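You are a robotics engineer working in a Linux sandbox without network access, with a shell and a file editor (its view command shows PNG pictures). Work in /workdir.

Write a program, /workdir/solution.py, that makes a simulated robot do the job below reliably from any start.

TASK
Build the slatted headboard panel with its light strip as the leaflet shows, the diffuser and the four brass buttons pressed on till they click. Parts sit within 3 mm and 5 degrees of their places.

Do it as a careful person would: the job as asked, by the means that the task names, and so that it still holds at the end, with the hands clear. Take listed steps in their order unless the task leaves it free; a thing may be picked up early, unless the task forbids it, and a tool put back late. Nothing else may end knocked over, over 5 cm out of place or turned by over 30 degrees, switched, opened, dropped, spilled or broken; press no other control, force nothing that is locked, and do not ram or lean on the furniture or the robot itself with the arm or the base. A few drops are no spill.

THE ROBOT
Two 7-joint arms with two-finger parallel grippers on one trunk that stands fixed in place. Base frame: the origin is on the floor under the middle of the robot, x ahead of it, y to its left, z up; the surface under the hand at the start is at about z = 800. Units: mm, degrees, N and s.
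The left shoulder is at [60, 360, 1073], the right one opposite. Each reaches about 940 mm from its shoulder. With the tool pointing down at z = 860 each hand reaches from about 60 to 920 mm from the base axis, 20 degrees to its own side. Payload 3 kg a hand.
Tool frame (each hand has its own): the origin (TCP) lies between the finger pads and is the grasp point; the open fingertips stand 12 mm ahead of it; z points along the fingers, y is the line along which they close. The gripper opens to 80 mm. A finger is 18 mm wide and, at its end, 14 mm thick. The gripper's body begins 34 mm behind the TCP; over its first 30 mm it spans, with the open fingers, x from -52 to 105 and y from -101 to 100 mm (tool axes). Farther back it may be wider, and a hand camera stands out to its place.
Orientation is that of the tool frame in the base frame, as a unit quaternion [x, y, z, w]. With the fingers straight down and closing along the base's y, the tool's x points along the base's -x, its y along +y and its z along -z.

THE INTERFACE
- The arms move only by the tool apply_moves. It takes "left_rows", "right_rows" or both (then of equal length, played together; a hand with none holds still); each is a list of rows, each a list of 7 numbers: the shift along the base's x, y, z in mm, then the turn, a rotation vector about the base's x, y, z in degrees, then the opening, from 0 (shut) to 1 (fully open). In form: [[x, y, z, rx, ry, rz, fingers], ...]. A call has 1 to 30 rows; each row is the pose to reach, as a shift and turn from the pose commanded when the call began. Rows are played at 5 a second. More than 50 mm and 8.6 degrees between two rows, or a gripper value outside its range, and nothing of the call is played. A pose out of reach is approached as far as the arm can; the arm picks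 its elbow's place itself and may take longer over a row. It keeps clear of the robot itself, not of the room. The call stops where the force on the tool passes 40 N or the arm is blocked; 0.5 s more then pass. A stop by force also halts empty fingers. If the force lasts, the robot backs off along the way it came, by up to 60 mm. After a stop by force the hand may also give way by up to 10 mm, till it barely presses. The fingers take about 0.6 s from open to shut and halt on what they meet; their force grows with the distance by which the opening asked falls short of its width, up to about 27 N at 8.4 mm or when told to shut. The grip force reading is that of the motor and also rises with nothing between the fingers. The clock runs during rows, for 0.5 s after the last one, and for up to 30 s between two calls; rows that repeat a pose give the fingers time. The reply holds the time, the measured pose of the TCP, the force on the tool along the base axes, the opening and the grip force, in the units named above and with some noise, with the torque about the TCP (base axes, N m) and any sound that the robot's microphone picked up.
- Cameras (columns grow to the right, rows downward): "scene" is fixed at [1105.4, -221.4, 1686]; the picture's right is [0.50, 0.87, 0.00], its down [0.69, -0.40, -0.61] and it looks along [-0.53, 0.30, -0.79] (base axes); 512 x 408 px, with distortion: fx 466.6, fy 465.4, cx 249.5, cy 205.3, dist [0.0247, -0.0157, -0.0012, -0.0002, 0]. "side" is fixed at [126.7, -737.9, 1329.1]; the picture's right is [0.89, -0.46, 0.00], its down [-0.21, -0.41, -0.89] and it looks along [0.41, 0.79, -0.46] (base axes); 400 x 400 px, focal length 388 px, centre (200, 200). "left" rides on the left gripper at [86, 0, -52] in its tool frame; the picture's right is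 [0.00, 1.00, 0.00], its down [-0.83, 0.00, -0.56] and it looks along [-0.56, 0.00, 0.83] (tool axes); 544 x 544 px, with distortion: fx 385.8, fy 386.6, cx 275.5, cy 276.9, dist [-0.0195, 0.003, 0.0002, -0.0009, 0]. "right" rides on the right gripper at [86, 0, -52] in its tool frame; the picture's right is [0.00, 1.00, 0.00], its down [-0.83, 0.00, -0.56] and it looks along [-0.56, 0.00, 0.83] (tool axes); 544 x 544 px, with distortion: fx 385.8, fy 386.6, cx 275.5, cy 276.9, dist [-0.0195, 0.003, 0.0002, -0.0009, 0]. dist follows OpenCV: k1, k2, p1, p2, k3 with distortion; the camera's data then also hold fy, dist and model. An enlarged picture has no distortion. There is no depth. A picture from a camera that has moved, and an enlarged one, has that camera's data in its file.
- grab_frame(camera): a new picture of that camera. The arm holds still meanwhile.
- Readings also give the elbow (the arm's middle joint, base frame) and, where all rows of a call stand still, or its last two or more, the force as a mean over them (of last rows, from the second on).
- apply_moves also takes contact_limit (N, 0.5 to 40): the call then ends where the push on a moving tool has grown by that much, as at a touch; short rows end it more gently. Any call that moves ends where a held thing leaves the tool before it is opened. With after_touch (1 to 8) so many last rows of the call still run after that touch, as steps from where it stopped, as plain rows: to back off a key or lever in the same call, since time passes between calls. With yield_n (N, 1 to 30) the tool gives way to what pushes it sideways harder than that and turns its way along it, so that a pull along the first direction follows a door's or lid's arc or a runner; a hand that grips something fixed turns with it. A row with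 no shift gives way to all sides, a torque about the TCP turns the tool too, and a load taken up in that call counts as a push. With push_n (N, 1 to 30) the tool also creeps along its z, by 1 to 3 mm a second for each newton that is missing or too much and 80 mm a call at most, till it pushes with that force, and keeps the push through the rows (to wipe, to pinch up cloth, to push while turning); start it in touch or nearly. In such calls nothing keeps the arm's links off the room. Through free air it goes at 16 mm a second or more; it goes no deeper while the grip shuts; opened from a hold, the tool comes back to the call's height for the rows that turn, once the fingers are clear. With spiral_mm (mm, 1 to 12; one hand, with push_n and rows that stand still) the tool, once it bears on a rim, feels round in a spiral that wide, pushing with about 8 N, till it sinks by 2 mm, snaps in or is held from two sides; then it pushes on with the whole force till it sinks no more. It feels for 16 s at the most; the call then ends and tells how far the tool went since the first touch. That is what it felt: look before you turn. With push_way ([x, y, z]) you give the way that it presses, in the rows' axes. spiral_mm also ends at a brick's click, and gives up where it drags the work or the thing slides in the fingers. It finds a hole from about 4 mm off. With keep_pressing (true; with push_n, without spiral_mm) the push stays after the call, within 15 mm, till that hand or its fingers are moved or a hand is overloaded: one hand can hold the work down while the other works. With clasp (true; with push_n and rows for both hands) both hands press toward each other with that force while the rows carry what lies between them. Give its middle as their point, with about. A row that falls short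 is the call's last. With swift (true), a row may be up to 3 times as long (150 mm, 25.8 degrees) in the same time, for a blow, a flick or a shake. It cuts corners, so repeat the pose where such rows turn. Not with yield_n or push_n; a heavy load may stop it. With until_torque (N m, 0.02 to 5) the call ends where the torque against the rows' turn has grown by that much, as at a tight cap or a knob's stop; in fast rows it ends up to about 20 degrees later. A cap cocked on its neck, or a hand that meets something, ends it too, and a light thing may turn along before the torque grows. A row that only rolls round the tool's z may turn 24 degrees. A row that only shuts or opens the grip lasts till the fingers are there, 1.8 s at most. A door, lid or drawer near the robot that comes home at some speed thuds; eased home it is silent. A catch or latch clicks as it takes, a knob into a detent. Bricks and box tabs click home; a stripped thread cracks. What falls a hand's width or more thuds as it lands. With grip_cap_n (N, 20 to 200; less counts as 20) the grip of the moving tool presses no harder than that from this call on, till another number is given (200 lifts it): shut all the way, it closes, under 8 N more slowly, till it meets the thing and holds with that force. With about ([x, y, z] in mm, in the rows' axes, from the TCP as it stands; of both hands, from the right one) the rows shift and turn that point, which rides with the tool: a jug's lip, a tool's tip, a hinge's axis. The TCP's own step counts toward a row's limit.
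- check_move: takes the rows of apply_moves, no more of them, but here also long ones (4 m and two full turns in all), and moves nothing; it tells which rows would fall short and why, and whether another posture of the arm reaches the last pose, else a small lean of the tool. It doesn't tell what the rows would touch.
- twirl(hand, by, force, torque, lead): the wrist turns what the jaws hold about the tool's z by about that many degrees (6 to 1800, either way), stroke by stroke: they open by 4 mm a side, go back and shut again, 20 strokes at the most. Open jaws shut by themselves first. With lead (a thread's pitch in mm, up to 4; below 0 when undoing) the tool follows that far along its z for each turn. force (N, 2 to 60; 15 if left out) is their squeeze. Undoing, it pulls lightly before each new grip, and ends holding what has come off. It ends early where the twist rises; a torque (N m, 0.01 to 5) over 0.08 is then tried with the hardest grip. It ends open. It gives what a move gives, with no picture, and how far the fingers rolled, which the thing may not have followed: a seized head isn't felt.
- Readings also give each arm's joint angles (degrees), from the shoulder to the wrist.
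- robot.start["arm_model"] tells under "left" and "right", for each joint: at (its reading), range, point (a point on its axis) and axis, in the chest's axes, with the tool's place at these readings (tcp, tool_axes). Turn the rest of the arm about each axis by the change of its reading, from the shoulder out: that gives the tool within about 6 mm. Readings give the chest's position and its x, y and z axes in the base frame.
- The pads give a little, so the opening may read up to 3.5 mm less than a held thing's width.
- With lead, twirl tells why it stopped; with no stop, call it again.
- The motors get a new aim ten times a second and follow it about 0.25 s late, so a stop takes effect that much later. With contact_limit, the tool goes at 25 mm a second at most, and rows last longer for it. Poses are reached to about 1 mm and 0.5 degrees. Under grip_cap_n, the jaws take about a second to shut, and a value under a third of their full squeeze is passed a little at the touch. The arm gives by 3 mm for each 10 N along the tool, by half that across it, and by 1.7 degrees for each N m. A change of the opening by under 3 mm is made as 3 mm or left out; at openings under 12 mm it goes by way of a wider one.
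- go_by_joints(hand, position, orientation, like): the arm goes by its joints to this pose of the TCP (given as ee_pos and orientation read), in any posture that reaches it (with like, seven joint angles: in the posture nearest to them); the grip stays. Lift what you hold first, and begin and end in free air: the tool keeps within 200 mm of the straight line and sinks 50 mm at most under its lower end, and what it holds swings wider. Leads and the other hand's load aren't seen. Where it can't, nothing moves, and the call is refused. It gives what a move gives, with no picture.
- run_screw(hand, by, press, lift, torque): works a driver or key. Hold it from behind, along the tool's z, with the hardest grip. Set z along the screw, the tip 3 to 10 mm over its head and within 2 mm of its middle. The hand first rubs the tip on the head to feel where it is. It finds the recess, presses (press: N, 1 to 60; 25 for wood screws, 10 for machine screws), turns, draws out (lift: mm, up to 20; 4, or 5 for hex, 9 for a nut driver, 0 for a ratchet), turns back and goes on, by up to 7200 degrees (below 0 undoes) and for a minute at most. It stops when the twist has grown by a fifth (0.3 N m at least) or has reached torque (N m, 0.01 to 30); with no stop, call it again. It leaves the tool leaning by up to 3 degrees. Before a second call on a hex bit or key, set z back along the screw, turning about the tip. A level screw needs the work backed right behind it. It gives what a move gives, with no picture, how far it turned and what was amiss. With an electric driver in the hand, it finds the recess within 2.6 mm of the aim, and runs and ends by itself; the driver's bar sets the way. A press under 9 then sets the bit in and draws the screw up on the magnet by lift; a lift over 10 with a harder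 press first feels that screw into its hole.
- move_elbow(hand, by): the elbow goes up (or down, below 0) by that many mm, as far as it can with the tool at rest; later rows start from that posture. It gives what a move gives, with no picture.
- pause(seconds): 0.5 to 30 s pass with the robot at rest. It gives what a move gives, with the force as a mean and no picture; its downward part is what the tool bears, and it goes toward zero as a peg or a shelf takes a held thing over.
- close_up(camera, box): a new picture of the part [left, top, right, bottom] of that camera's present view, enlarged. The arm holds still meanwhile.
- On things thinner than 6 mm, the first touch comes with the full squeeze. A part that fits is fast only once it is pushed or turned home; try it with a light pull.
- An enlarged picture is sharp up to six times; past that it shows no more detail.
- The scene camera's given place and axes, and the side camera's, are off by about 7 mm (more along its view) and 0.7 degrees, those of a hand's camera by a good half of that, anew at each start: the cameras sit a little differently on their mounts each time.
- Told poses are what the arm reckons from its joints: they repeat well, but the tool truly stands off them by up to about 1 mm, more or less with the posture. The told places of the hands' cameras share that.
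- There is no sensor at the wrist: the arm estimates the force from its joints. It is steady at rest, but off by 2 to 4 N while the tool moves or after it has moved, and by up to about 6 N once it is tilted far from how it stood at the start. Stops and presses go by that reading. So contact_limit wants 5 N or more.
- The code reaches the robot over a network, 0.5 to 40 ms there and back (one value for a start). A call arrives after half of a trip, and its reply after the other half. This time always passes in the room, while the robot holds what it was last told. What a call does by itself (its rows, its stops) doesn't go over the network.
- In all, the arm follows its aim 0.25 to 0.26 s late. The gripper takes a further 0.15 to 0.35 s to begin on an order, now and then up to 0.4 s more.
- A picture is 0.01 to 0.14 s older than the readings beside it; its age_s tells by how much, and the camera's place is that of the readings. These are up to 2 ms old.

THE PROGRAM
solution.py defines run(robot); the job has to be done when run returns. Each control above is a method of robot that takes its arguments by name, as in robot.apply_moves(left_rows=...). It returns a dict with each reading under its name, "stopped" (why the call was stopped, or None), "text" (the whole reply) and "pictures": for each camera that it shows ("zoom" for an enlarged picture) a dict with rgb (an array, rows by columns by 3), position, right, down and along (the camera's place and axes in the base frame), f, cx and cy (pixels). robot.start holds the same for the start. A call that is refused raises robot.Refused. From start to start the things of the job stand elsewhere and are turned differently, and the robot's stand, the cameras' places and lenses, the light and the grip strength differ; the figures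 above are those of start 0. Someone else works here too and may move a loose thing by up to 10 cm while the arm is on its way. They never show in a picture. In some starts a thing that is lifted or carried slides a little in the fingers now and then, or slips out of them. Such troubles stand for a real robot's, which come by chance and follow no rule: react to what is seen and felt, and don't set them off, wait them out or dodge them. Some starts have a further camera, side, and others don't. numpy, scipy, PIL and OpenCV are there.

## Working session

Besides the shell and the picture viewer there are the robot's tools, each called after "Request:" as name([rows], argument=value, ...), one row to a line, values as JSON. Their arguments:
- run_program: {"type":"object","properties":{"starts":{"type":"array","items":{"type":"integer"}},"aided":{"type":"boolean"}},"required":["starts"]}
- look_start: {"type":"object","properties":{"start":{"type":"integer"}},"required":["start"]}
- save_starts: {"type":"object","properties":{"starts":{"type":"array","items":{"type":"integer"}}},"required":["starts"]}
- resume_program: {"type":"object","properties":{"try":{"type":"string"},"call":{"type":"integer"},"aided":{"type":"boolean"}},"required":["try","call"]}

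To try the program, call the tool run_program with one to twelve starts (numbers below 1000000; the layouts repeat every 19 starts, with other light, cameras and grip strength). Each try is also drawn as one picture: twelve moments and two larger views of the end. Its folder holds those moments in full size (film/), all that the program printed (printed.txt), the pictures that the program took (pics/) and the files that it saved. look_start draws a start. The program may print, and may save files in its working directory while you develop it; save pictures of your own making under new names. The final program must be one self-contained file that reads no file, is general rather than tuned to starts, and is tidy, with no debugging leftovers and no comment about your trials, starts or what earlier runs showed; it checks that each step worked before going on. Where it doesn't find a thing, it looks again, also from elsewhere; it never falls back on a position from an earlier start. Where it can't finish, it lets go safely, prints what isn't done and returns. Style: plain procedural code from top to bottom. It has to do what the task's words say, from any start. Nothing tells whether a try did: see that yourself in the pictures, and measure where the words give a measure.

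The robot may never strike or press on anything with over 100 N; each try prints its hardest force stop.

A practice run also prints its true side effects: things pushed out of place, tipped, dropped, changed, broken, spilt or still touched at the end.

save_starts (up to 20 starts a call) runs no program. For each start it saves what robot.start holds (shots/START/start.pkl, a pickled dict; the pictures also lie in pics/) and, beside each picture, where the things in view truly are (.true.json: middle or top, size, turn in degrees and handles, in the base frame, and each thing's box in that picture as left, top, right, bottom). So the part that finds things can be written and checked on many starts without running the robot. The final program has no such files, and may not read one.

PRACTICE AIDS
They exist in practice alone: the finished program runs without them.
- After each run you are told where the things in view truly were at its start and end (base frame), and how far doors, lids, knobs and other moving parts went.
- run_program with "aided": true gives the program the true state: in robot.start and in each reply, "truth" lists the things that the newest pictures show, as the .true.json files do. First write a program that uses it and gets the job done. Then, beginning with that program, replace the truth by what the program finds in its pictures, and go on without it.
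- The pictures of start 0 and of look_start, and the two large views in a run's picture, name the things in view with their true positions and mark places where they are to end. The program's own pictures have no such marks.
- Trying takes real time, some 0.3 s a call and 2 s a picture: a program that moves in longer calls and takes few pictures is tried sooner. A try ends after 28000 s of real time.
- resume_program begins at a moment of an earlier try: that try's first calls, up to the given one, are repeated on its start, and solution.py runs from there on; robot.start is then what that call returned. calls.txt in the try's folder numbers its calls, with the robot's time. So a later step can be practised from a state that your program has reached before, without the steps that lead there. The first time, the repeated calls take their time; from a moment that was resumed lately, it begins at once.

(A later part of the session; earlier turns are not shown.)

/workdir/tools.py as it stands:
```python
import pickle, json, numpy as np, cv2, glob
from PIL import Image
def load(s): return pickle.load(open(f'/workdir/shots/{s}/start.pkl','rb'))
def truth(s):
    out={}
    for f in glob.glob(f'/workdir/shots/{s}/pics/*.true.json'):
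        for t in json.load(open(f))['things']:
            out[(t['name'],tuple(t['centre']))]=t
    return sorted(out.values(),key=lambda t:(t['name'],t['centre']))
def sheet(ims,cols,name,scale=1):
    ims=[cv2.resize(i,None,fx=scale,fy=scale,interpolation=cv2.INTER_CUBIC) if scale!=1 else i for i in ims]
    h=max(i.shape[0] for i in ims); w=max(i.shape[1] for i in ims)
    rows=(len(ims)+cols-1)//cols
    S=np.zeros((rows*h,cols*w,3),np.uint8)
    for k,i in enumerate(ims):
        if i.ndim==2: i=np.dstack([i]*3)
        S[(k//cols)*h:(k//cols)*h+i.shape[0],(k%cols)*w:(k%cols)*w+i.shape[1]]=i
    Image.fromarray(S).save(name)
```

View /workdir/v/a.png

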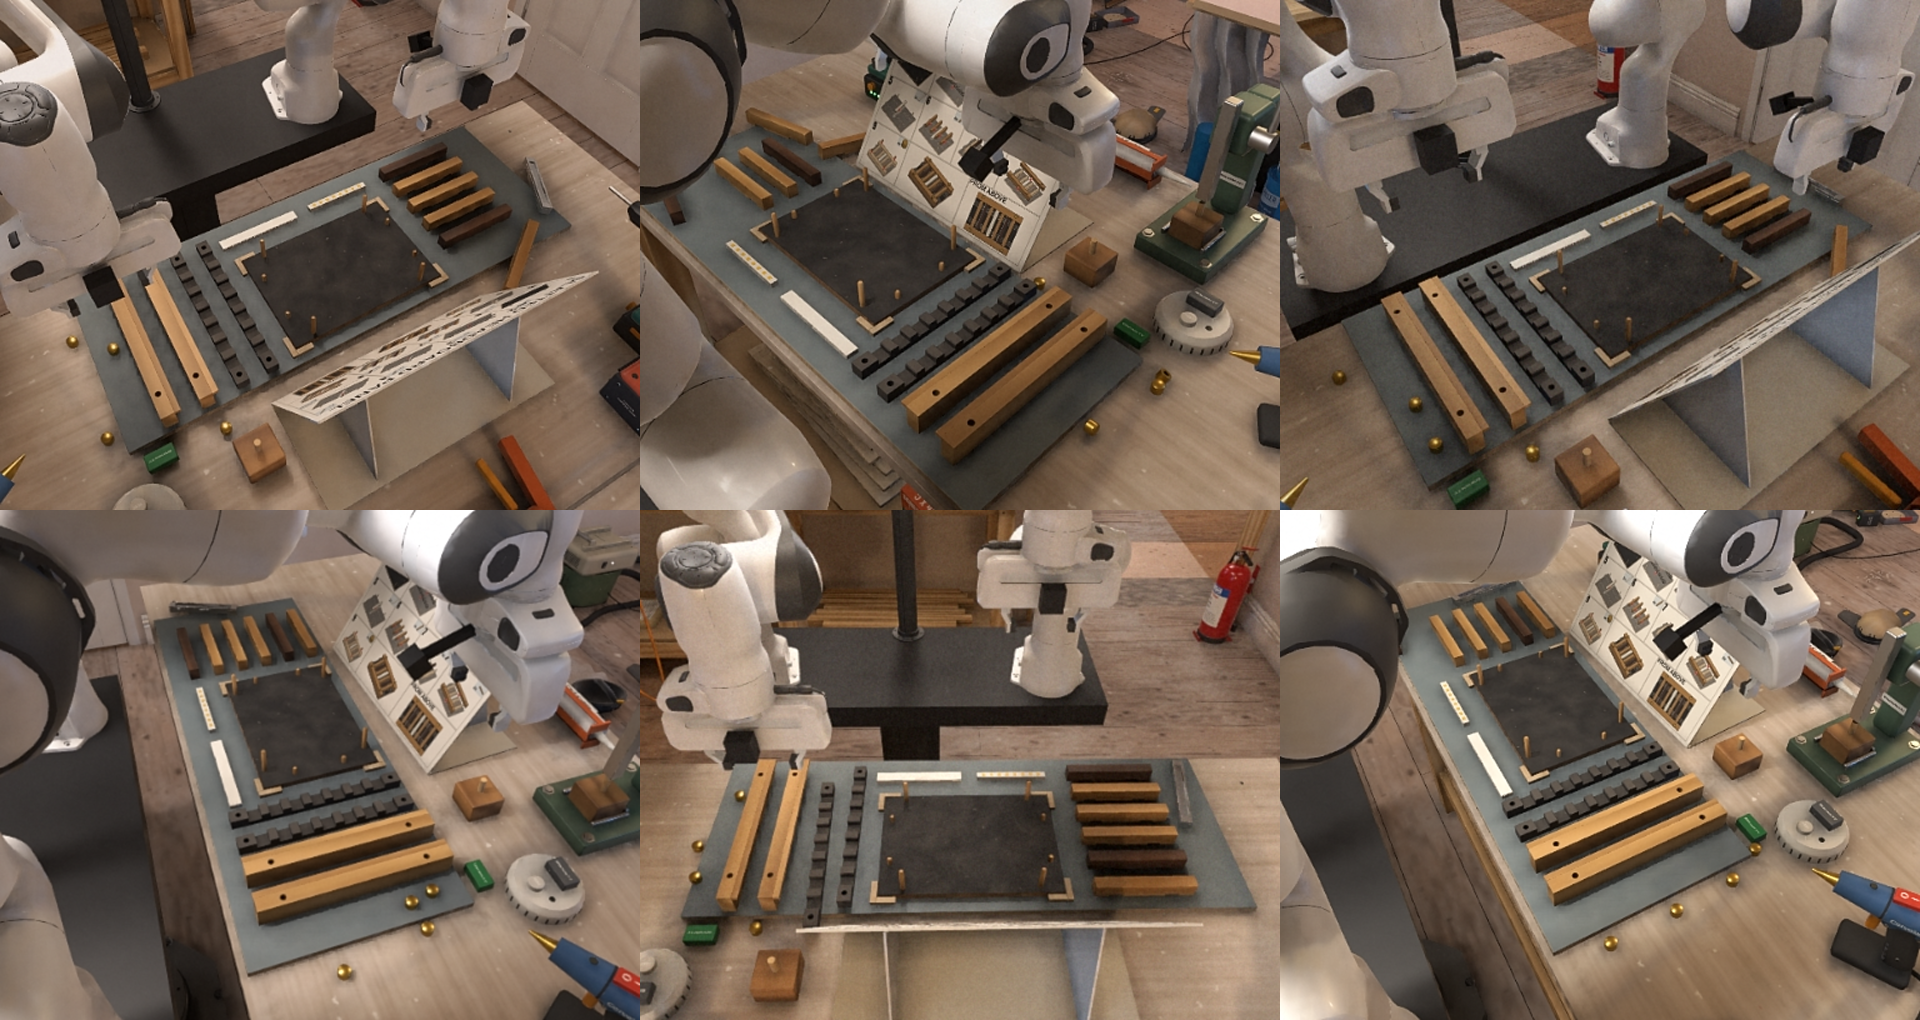

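View /workdir/v/b.png

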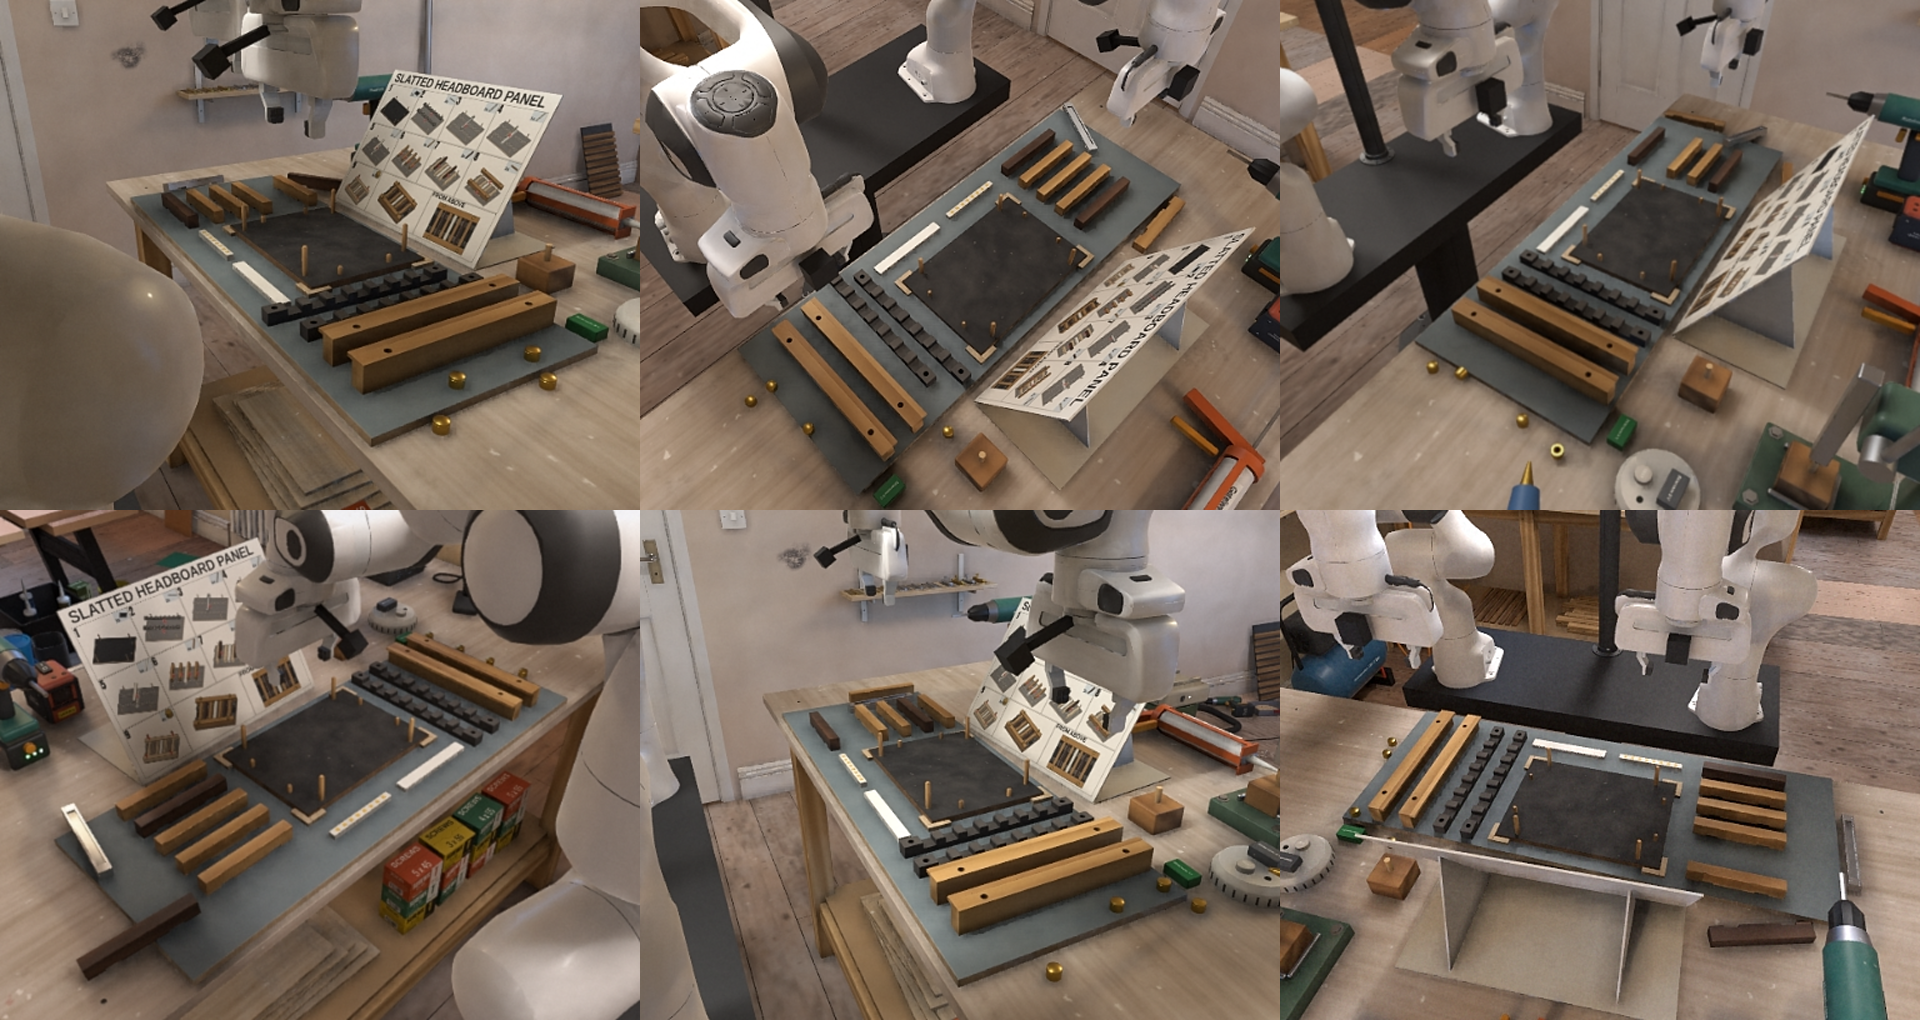

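View /workdir/v/c.png

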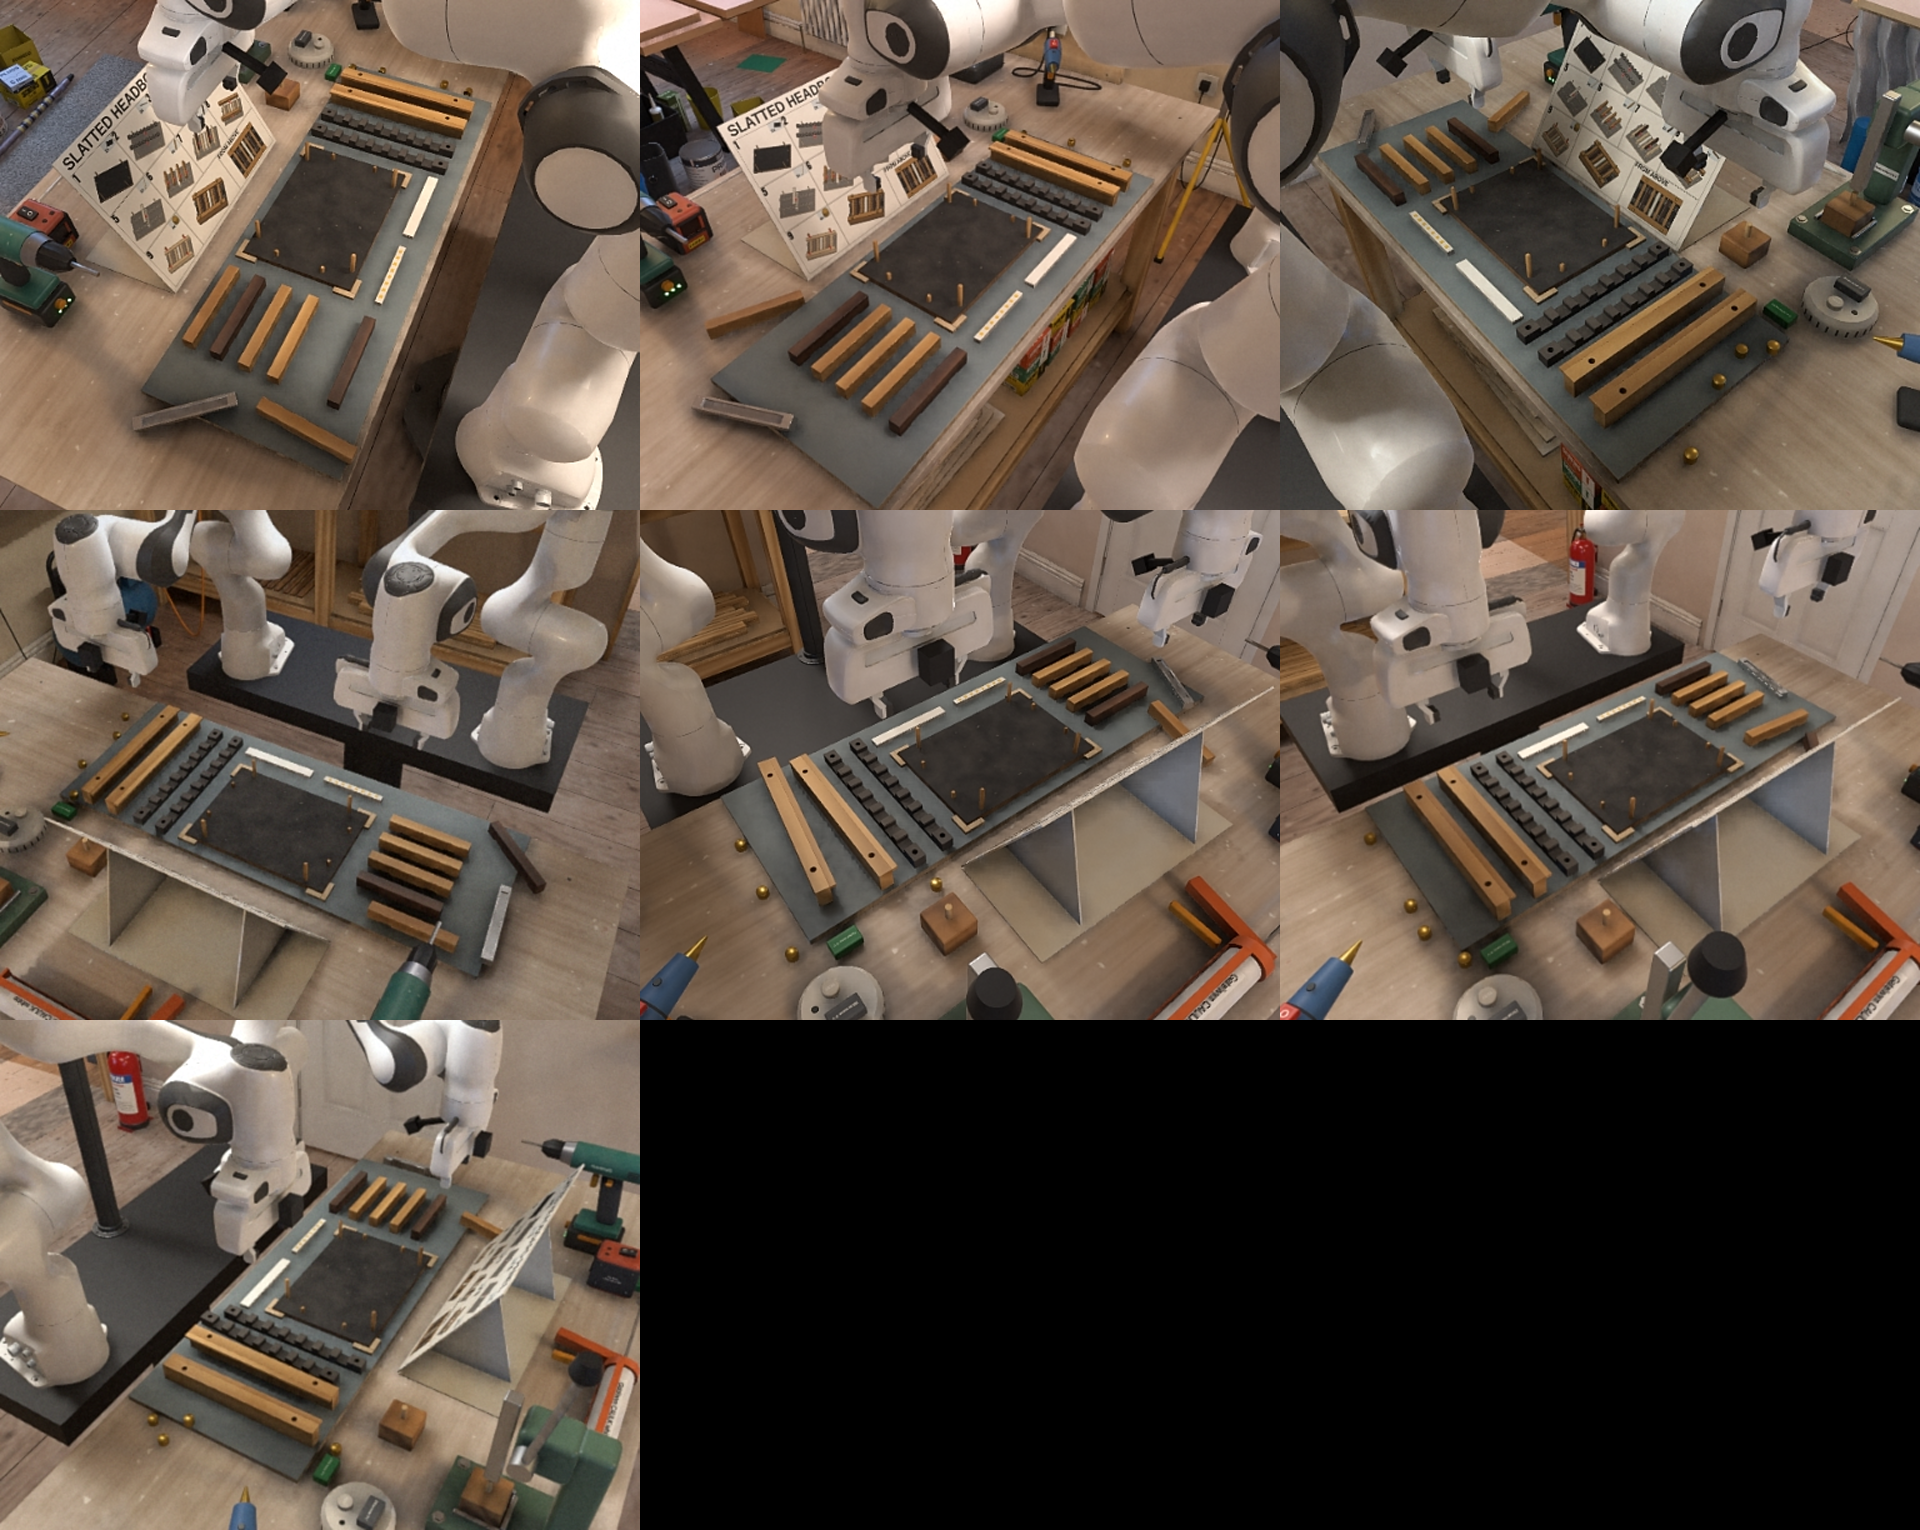

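```bash
cd /workdir; python3 -c "
from tools import *
for s in range(19):
    T=truth(s)
    ls=[t for t in T if t['name']=='light strip'][0]
    df=[t for t in T if t['name']=='opal diffuser'][0]
    print('---',s,'strip',ls['centre'],ls['yaw'],'diff',df['centre'],df['yaw'],len(T))
    for t in T:
        if t['yaw']!=0 or t['tilt']!=0: print('  ',t['name'][:12].ljust(12),[int(v) for v in t['centre']],t['yaw'],t['tilt'])
"
```

```text
--- 0 strip [422.0, 218.0, 817.0] 0.0 diff [422.0, 42.0, 816.0] 0.0 16
   aluminium li [598, 589, 819] 57.0 12
   brass cover  [477, -341, 807] 106.0 0
   brass cover  [533, -284, 819] 178.0 0
   brass cover  [746, -177, 807] 73.0 0
   oak slat     [725, 431, 823] -144.0 11
--- 1 strip [322.0, 68.0, 817.0] 0.0 diff [322.0, -108.0, 816.0] 0.0 16
   aluminium li [457, 435, 820] -27.0 9
   brass cover  [468, -489, 809] -176.0 90
   brass cover  [604, -505, 809] -152.0 151
   brass cover  [625, -268, 807] -131.0 0
   oak slat     [580, 376, 825] -167.0 0
   oak slat     [662, 228, 820] 80.0 5
   walnut slat  [312, 319, 825] -15.0 0
--- 2 strip [322.0, 118.0, 817.0] 0.0 diff [322.0, -58.0, 816.0] 0.0 16
   aluminium li [454, 479, 821] 91.0 0
   brass cover  [375, -457, 807] -93.0 0
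   brass cover  [493, -386, 819] 85.0 0
   brass cover  [643, -290, 807] -176.0 0
   oak slat     [641, 332, 820] -144.0 5
--- 3 strip [322.0, 218.0, 817.0] 0.0 diff [322.0, 42.0, 816.0] 0.0 16
   aluminium li [390, 579, 821] 68.0 0
   brass cover  [393, -356, 807] 53.0 0
   brass cover  [519, -295, 819] 117.0 0
   brass cover  [556, -287, 819] 44.0 0
--- 4 strip [472.0, 218.0, 817.0] 0.0 diff [472.0, 42.0, 816.0] 0.0 16
   aluminium li [522, 530, 821] -102.0 0
   brass cover  [622, -335, 807] 79.0 0
   brass cover  [694, -314, 819] 136.0 0
   brass cover  [780, -202, 807] -162.0 0
   notched batt [643, -121, 822] -178.0 0
--- 5 strip [372.0, 168.0, 817.0] 0.0 diff [372.0, -8.0, 816.0] 0.0 16
   aluminium li [567, 506, 821] 99.0 0
   brass cover  [505, -394, 807] 127.0 0
   brass cover  [607, -391, 807] -104.0 0
   brass cover  [671, -364, 807] -97.0 0
   walnut slat  [333, 449, 825] 170.0 0
--- 6 strip [422.0, 268.0, 817.0] 0.0 diff [422.0, 92.0, 816.0] 0.0 16
   aluminium li [520, 639, 819] -68.0 16
   brass cover  [502, -245, 819] -13.0 0
   brass cover  [602, -286, 807] 149.0 0
   brass cover  [616, -249, 819] -17.0 0
   notched batt [527, -18, 822] 178.0 0
   walnut slat  [765, 485, 820] 46.0 6
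--- 7 strip [422.0, 68.0, 817.0] 0.0 diff [422.0, -108.0, 816.0] 0.0 16
   aluminium li [450, 402, 821] -120.0 0
   brass cover  [466, -505, 807] 135.0 0
   brass cover  [475, -465, 819] -71.0 0
   brass cover  [738, -302, 807] -125.0 0
   notched batt [513, -262, 822] -1.0 0
   oak slat     [737, 306, 810] -177.0 90
--- 8 strip [472.0, 118.0, 817.0] 0.0 diff [472.0, -58.0, 816.0] 0.0 16
   aluminium li [658, 486, 820] 162.0 8
   brass cover  [481, -441, 807] -136.0 0
   brass cover  [528, -428, 809] -1.0 90
   brass cover  [658, -440, 807] 124.0 0
   oak slat     [511, 511, 810] -83.0 90
   oak slat     [808, 336, 814] 14.0 0
--- 9 strip [472.0, 168.0, 817.0] 0.0 diff [472.0, -8.0, 816.0] 0.0 16
   aluminium li [715, 500, 821] 79.0 0
   brass cover  [536, -397, 807] 156.0 0
   brass cover  [598, -367, 819] -4.0 0
   brass cover  [765, -382, 807] 19.0 0
   walnut slat  [513, 541, 824] 170.0 8
--- 10 strip [422.0, 118.0, 817.0] 0.0 diff [422.0, -58.0, 816.0] 0.0 16
   aluminium li [590, 421, 821] -87.0 0
   brass cover  [475, -452, 807] -100.0 0
   brass cover  [688, -397, 819] -17.0 0
   brass cover  [710, -439, 807] -88.0 0
   oak slat     [611, 470, 825] 89.0 0
--- 11 strip [372.0, 218.0, 817.0] 0.0 diff [372.0, 42.0, 816.0] 0.0 16
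   aluminium li [502, 600, 809] -90.0 0
   brass cover  [474, -335, 807] 170.0 0
   brass cover  [648, -297, 819] -53.0 0
   brass cover  [688, -201, 807] 100.0 0
   walnut slat  [708, 452, 810] 23.0 90
--- 12 strip [322.0, 168.0, 817.0] 0.0 diff [322.0, -8.0, 816.0] 0.0 16
   aluminium li [523, 533, 820] 127.0 13
   brass cover  [388, -394, 807] 67.0 0
   brass cover  [537, -382, 807] -42.0 0
   brass cover  [600, -350, 819] 46.0 0
   oak slat     [344, 487, 825] 85.0 0
--- 13 strip [372.0, 168.0, 817.0] 0.0 diff [372.0, -8.0, 816.0] 0.0 16
   aluminium li [565, 540, 818] 111.0 16
   brass cover  [399, -402, 807] -116.0 0
   brass cover  [400, -345, 819] -90.0 0
   brass cover  [540, -402, 807] 134.0 180
   oak slat     [705, 402, 814] 154.0 0
--- 14 strip [322.0, 68.0, 817.0] 0.0 diff [322.0, -108.0, 816.0] 0.0 16
   aluminium li [384, 440, 820] 150.0 8
   brass cover  [363, -503, 807] -20.0 0
   brass cover  [467, -456, 819] -49.0 0
   brass cover  [531, -442, 819] 166.0 0
   oak slat     [654, 308, 820] -62.0 5
--- 15 strip [422.0, 118.0, 817.0] 0.0 diff [422.0, -58.0, 816.0] 0.0 16
   aluminium li [602, 478, 821] 95.0 0
   brass cover  [445, -458, 807] -126.0 0
   brass cover  [615, -441, 807] -128.0 0
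   brass cover  [702, -385, 819] -125.0 0
   oak slat     [678, 351, 825] 1.0 0
   walnut slat  [444, 467, 825] -41.0 0
--- 16 strip [272.0, 168.0, 817.0] 0.0 diff [272.0, -8.0, 816.0] 0.0 16
   aluminium li [492, 504, 821] -117.0 0
   brass cover  [338, -382, 807] 41.0 0
   brass cover  [560, -398, 807] -164.0 0
   brass cover  [590, -172, 807] 124.0 0
   oak capping  [374, -297, 831] -8.0 0
   oak slat     [604, 388, 820] -101.0 5
--- 17 strip [372.0, 68.0, 817.0] 0.0 diff [372.0, -108.0, 816.0] 0.0 16
   aluminium li [474, 408, 821] -104.0 0
   brass cover  [389, -489, 807] 143.0 0
   brass cover  [548, -493, 807] -114.0 0
   brass cover  [601, -497, 807] 49.0 0
   oak slat     [615, 275, 825] -7.0 0
   walnut slat  [726, 259, 814] 45.0 0
--- 18 strip [322.0, 118.0, 817.0] 0.0 diff [322.0, -58.0, 816.0] 0.0 16
   aluminium li [402, 508, 810] 91.0 90
   brass cover  [339, -437, 807] -137.0 0
   brass cover  [380, -460, 807] -30.0 0
   brass cover  [399, -414, 819] -116.0 0
   notched batt [424, -213, 822] -3.0 0
   oak capping  [444, -269, 831] 179.0 0
   oak slat     [671, 323, 820] -101.0 5
```

```bash
cd /workdir; cat > lib0.py <<'E'
import numpy as np, pickle
from scipy.spatial.transform import Rotation as Rot
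DOWN = Rot.from_quat([0,1,0,0])
class S: pass
def pose(r,h): return np.array(r[h+'_ee_pos'],float), Rot.from_quat(r[h+'_orientation'])
def init(robot):
    S.robot=robot; S.last=robot.start
    S.cmd={h:pose(robot.start,h) for h in('left','right')}
    S.g={'left':1.0,'right':1.0}
def go(h,p,R=None,g=None,step=40,**kw):
    p0,R0=S.cmd[h]; R=R0 if R is None else R; p=np.array(p,float)
    g=S.g[h] if g is None else g
    rv=(R*R0.inv()).as_rotvec(degrees=True)
    n=int(max(1,np.ceil(np.linalg.norm(p-p0)/step),np.ceil(np.linalg.norm(rv)/8)))
    rows=[list((p-p0)*k/n)+list(rv*k/n)+[g] for k in range(1,n+1)]
    rows.append(rows[-1])
    r=S.robot.apply_moves(**{h+'_rows':[[float(v) for v in x] for x in rows]},**kw)
    S.last=r; S.g[h]=g
    S.cmd[h]=(p,R) if not r['stopped'] else pose(r,h)
    print(h,np.round(p,1),'->',r[h+'_ee_pos'],r[h+'_orientation'],r[h+'_force'],r['stopped'],r['time_s'])
    return r
def Rz(a): return Rot.from_euler('z',a,degrees=True)
def Ry(a): return Rot.from_euler('y',a,degrees=True)
def Rx(a): return Rot.from_euler('x',a,degrees=True)
E
cat lib0.py > solution.py; cat >> solution.py <<'E'
def run(robot):
    init(robot)
    go('left',[600,130,1080],Ry(-35)*DOWN)
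    print(S.last['text'], S.last.keys(), S.last['pictures'].keys())
    r=robot.grab_frame(camera='left')
    print(r['text'],r.keys())
    for b in ([0,0,272,272],[272,0,544,272],[0,200,272,472],[272,200,544,472],[136,136,408,408]):
        r=robot.close_up(camera='left',box=b)
    print(r['text'],{k:(v if k!='rgb' else v.shape) for k,v in r['pictures']['zoom'].items()})
E
```

```text
(no output)
```

Request:
run_program(starts=[0])

```text
start 0: the program ran to its end; ended at 2 s after 7 calls; force stops 0; side effects: none; picture: runs/002_start0/film.png
truly, at the start (base frame, mm): notched batten middle [552.0, -70.0, 822.0], turned 0.0 degrees; oak capping rail middle [552.0, -180.0, 831.0], turned 0.0 degrees; notched batten middle [552.0, -123.0, 822.0], turned 0.0 degrees; oak capping rail middle [552.0, -242.0, 831.0], turned 0.0 degrees; walnut slat middle [422.0, 405.0, 825.0], turned 0.0 degrees; oak slat middle [473.0, 405.0, 825.0], turned 0.0 degrees; oak slat middle [524.0, 405.0, 825.0], turned 0.0 degrees; oak slat middle [575.0, 405.0, 825.0], turned 0.0 degrees; walnut slat middle [626.0, 405.0, 825.0], turned 0.0 degrees; oak slat middle [725.0, 431.0, 823.0], turned -144.0 degrees; aluminium light channel middle [598.0, 589.0, 819.0], turned 57.0 degrees; light strip middle [422.0, 218.0, 817.0], turned 0.0 degrees; opal diffuser middle [422.0, 42.0, 816.0], turned 0.0 degrees; brass cover button middle [533.0, -284.0, 819.0], turned 178.0 degrees; brass cover button middle [477.0, -341.0, 807.0], turned 106.0 degrees; brass cover button middle [746.0, -177.0, 807.0], turned 73.0 degrees
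truly, at the end (base frame, mm): notched batten middle [552.0, -70.0, 822.0], turned 0.0 degrees; oak capping rail middle [552.0, -180.0, 831.0], turned 0.0 degrees; notched batten middle [552.0, -123.0, 822.0], turned 0.0 degrees; oak capping rail middle [552.0, -242.0, 831.0], turned 0.0 degrees; walnut slat middle [422.0, 405.0, 825.0], turned 0.0 degrees; oak slat middle [473.0, 405.0, 825.0], turned 0.0 degrees; oak slat middle [524.0, 405.0, 825.0], turned 0.0 degrees; oak slat middle [575.0, 405.0, 825.0], turned 0.0 degrees; walnut slat middle [626.0, 405.0, 825.0], turned 0.0 degrees; oak slat middle [725.0, 431.0, 823.0], turned -144.0 degrees; aluminium light channel middle [598.0, 589.0, 819.0], turned 57.0 degrees; light strip middle [422.0, 218.0, 817.0], turned 0.0 degrees; opal diffuser middle [422.0, 42.0, 816.0], turned 0.0 degrees; brass cover button middle [533.0, -284.0, 819.0], turned 178.0 degrees; brass cover button middle [477.0, -341.0, 807.0], turned 106.0 degrees; brass cover button middle [746.0, -177.0, 807.0], turned 73.0 degrees
left [ 600.  130. 1080.] -> [599.8, 130.2, 1080.6] [0.001, 0.953, 0.0, 0.302] [0.3, -0.9, -0.3] None 1.8
time_s: 1.8
left_ee_pos: [599.8, 130.2, 1080.6]
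left_orientation: [0.001, 0.953, 0.0, 0.302]
left_force: [0.3, -0.9, -0.3]
left_wrist_torque: [-0.06, 0.1, -0.1]
left_finger_gap: 80.1
left_grip_force: 0.1
left_joint angles: [5.7, -4.6, 17.1, 133.3, -33.0, 21.7, 50.7]
left_elbow: [110.2, 331.1, 1393.9]
right_ee_pos: [624.2, -245.4, 1082.3]
right_orientation: [0.001, 1.0, 0.0, 0.0]
right_force: [-0.1, 0.3, -0.7]
right_wrist_torque: [-0.05, -0.02, 0.01]
right_finger_gap: 80.1
right_grip_force: 0.0
right_joint angles: [6.7, 4.3, 4.9, 111.4, -0.4, 64.2, 11.8]
right_elbow: [163.9, -341.1, 1382.0]
left joints allow a turn about the tool's z of: [260.0, -70.0]
chest position: [0.1, 0.0, 1073.0]
chest axes: [[1.0, -0.0001, 0.0], [0.0001, 1.0, 0.0], [0.0, 0.0, 1.0]] dict_keys(['stopped', 'text', 'time_s', 'left_ee_pos', 'left_orientation', 'left_force', 'left_wrist_torque', 'left_finger_gap', 'left_grip_force', 'left_joint angles', 'left_elbow', 'right_ee_pos', 'right_orientation', 'right_force', 'right_wrist_torque', 'right_finger_gap', 'right_grip_force', 'right_joint angles', 'right_elbow', "left joints allow a turn about the tool's z of", 'chest position', 'chest axes', 'pictures']) dict_keys([])
taken dict_keys(['stopped', 'text', 'taken', 'pictures'])
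1.99 times; it has an f, cx and cy of its own {'position': array([ 499.2,  130.4, 1073.3]), 'right': array([ 1.3e-03,  1.0e+00, -2.0e-04]), 'down': array([ 3.536e-01, -2.000e-04,  9.353e-01]), 'along': array([ 0.9353, -0.0013, -0.3536]), 'f': 767.9, 'cx': 278.5, 'cy': 281.7, 'age_s': 0.041, 'rgb': (544, 544, 3)}
```

```bash
cd /workdir; ls -R runs/002_start0 | head -50; cat runs/002_start0/calls.txt
```

```text
runs/002_start0:
calls.txt
film
film.png
pics
printed.txt
solution.py

runs/002_start0/film:
00_0s.png
01_0s.png
02_0s.png
03_0s.png
04_0s.png
05_0s.png
06_2s.png
07_2s.png
08_2s.png
09_2s.png
10_2s.png
11_2s.png

runs/002_start0/pics:
000_left.json
000_left.png
000_right.json
000_right.png
000_scene.json
000_scene.png
000_side.json
000_side.png
002_left.json
002_left.png
003_zoom.json
003_zoom.png
004_zoom.json
004_zoom.png
005_zoom.json
005_zoom.png
006_zoom.json
006_zoom.png
007_zoom.json
007_zoom.png
1 1.8 s apply_moves
2 1.8 s grab_frame
3 1.8 s close_up
4 1.8 s close_up
5 1.8 s close_up
6 1.8 s close_up
7 1.8 s close_up
```

View /workdir/runs/002_start0/film.png

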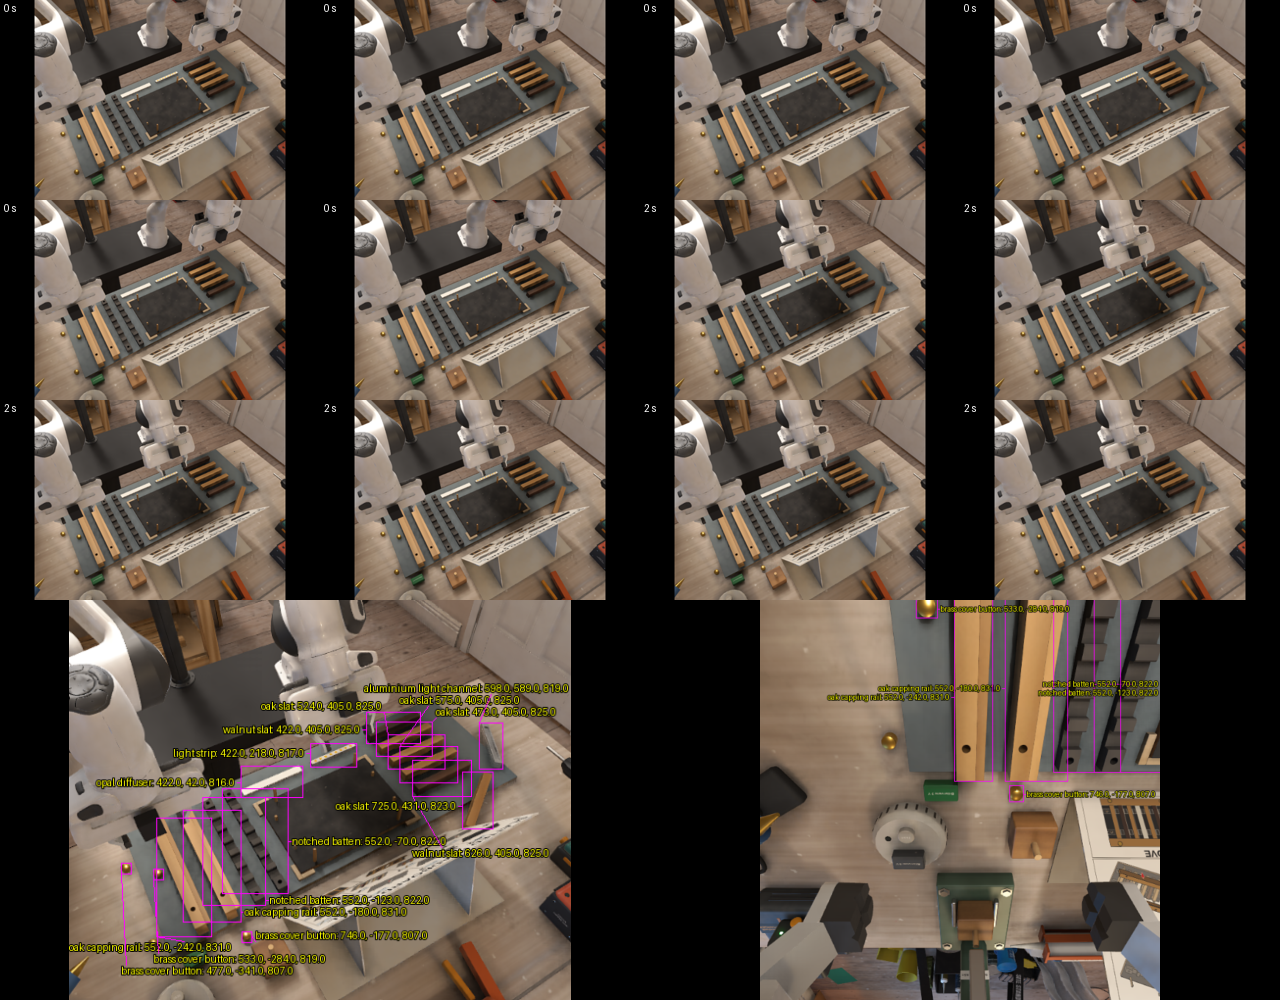

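```bash
cd /workdir; python3 -c "
from tools import *
ims=[np.array(Image.open(f).convert('RGB'))[::-1,::-1] for f in ['runs/002_start0/pics/002_left.png']+sorted(glob.glob('runs/002_start0/pics/*zoom.png'))]
sheet(ims,3,'v/a.png')"
```

```text
(no output)
```

View /workdir/v/a.png

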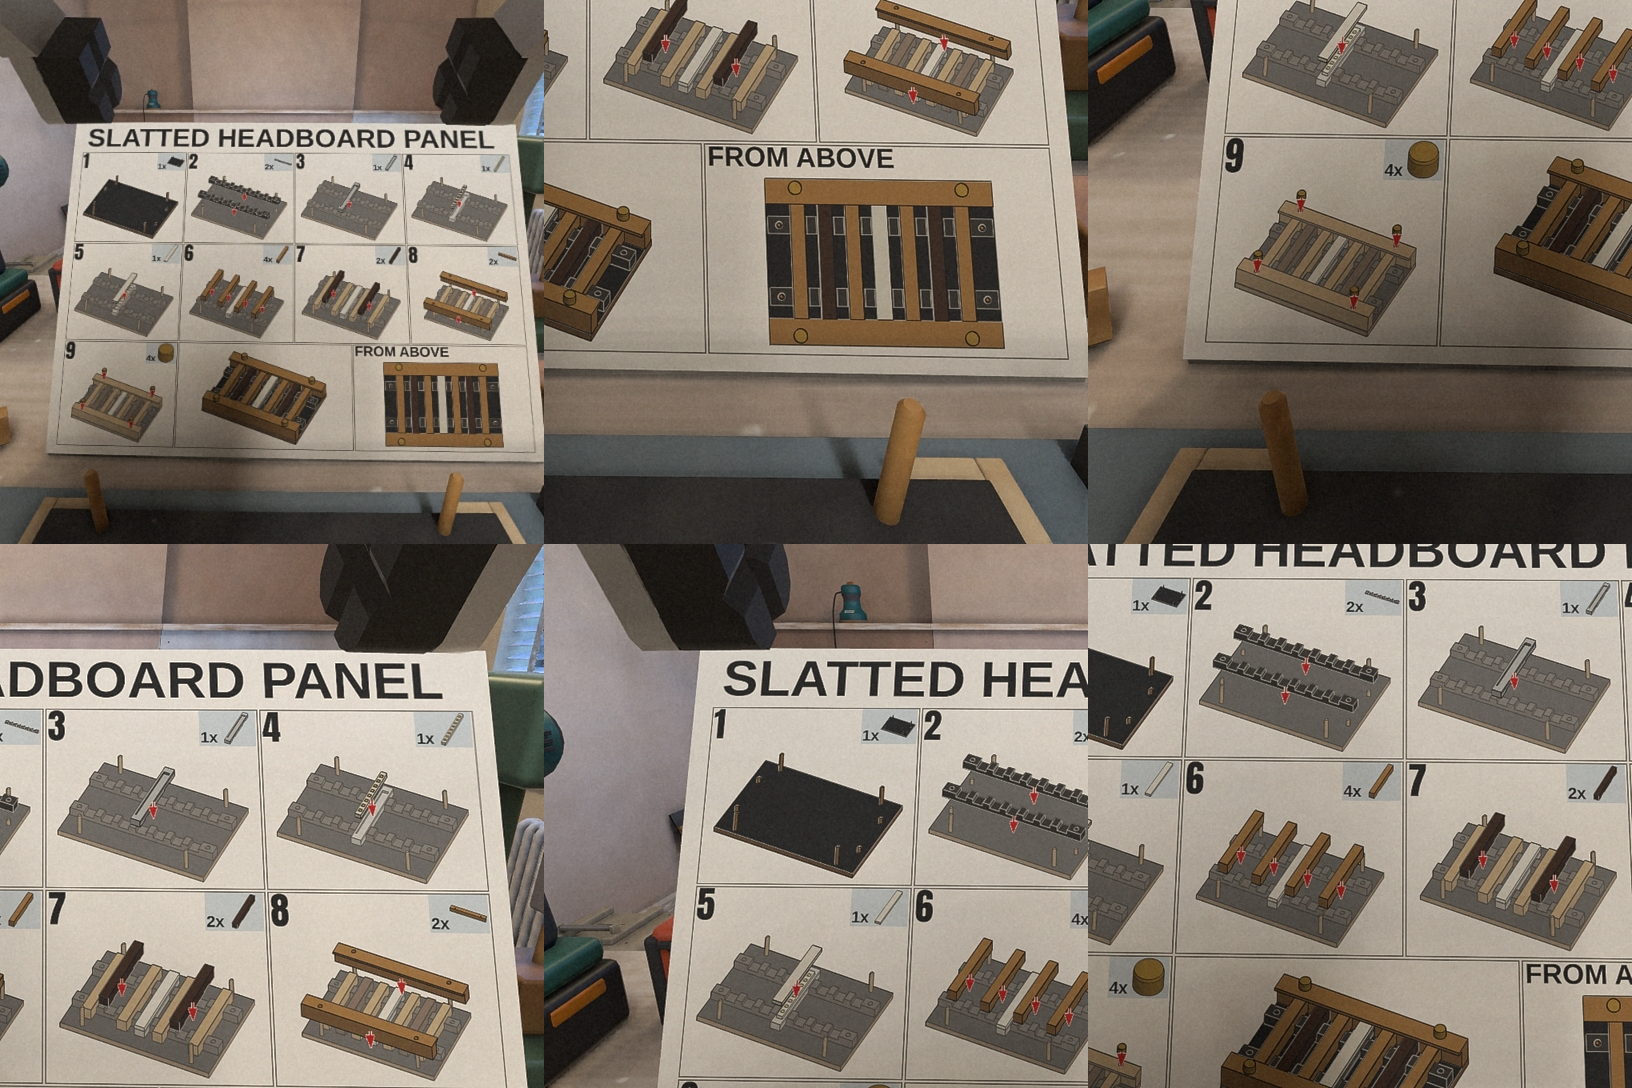

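```bash
cd /workdir; cat >> lib0.py <<'E'
CAM=np.array([86.,0,-52]); ALONG=np.array([-0.5625,0,0.8268])
def look(h,target,dist,yaw=0,pitch=0,**kw):
    R=Rz(yaw)*Ry(-pitch)*DOWN
    c=np.array(target,float)-dist*R.apply(ALONG)
    return go(h,c-R.apply(CAM),R,**kw)
def proj(p,X):
    d=np.asarray(X,float)-p['position']; z=d@p['along']
    return np.stack([p['cx']+p['f']*(d@p['right'])/z,p['cy']+p.get('fy',p['f'])*(d@p['down'])/z],-1)
def shot(h): return S.robot.grab_frame(camera=h)['pictures'][h]
def zoom(h,p,X,half):
    u,v=proj(p,X); u=min(max(u,half),544-half); v=min(max(v,half),544-half)
    return S.robot.close_up(camera=h,box=[float(u-half),float(v-half),float(u+half),float(v+half)])['pictures']['zoom']
E
cat lib0.py > solution.py; cat >> solution.py <<'E'
def run(robot):
    init(robot)
    go('left',[600,130,1080],Ry(-35)*DOWN)
    p=shot('left')
    robot.close_up(camera='left',box=[30,70,170,210])
    robot.close_up(camera='left',box=[210,70,350,210])
    robot.close_up(camera='left',box=[10,200,130,320])
    robot.close_up(camera='left',box=[350,200,480,320])
    robot.close_up(camera='left',box=[30,300,140,410])
    robot.close_up(camera='left',box=[250,300,360,410])
    # panel from above
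    look('left',[570,130,825],380,0,-30); p=shot('left')
    # strip, diffuser
    look('left',[422,218,817],200,0,-10); p=shot('left'); zoom('left',p,[422,263,817],60)
    look('left',[422,42,817],200,0,-10); p=shot('left'); zoom('left',p,[422,102,817],60)
    look('left',[422,405,817],220,0,15); p=shot('left'); zoom('left',p,[422,450,825],80)
    look('left',[598,589,819],220,0,-10); p=shot('left'); zoom('left',p,[598,589,819],100)
    look('left',[598,589,819],220,57,10); p=shot('left'); zoom('left',p,[598,589,819],150)
    go('left',[500,400,1100],DOWN)
    look('right',[402,-211,830],220,0,20); p=shot('right'); zoom('right',p,[402,-211,830],100)
    look('right',[405,-96,830],220,0,20); p=shot('right'); zoom('right',p,[405,-96,830],100)
    look('right',[405,42,815],220,70,20); p=shot('right'); zoom('right',p,[422,-38,815],60)
    look('right',[552,-96,830],330,0,-30); p=shot('right')
    look('right',[552,-211,830],330,0,-30); p=shot('right')
    look('right',[533,-284,819],200,0,10); p=shot('right');zoom('right',p,[533,-284,819],50)
    look('right',[552,-96,830],260,90,10); p=shot('right');zoom('right',p,[450,-123,822],100)
E
```

```text
(no output)
```

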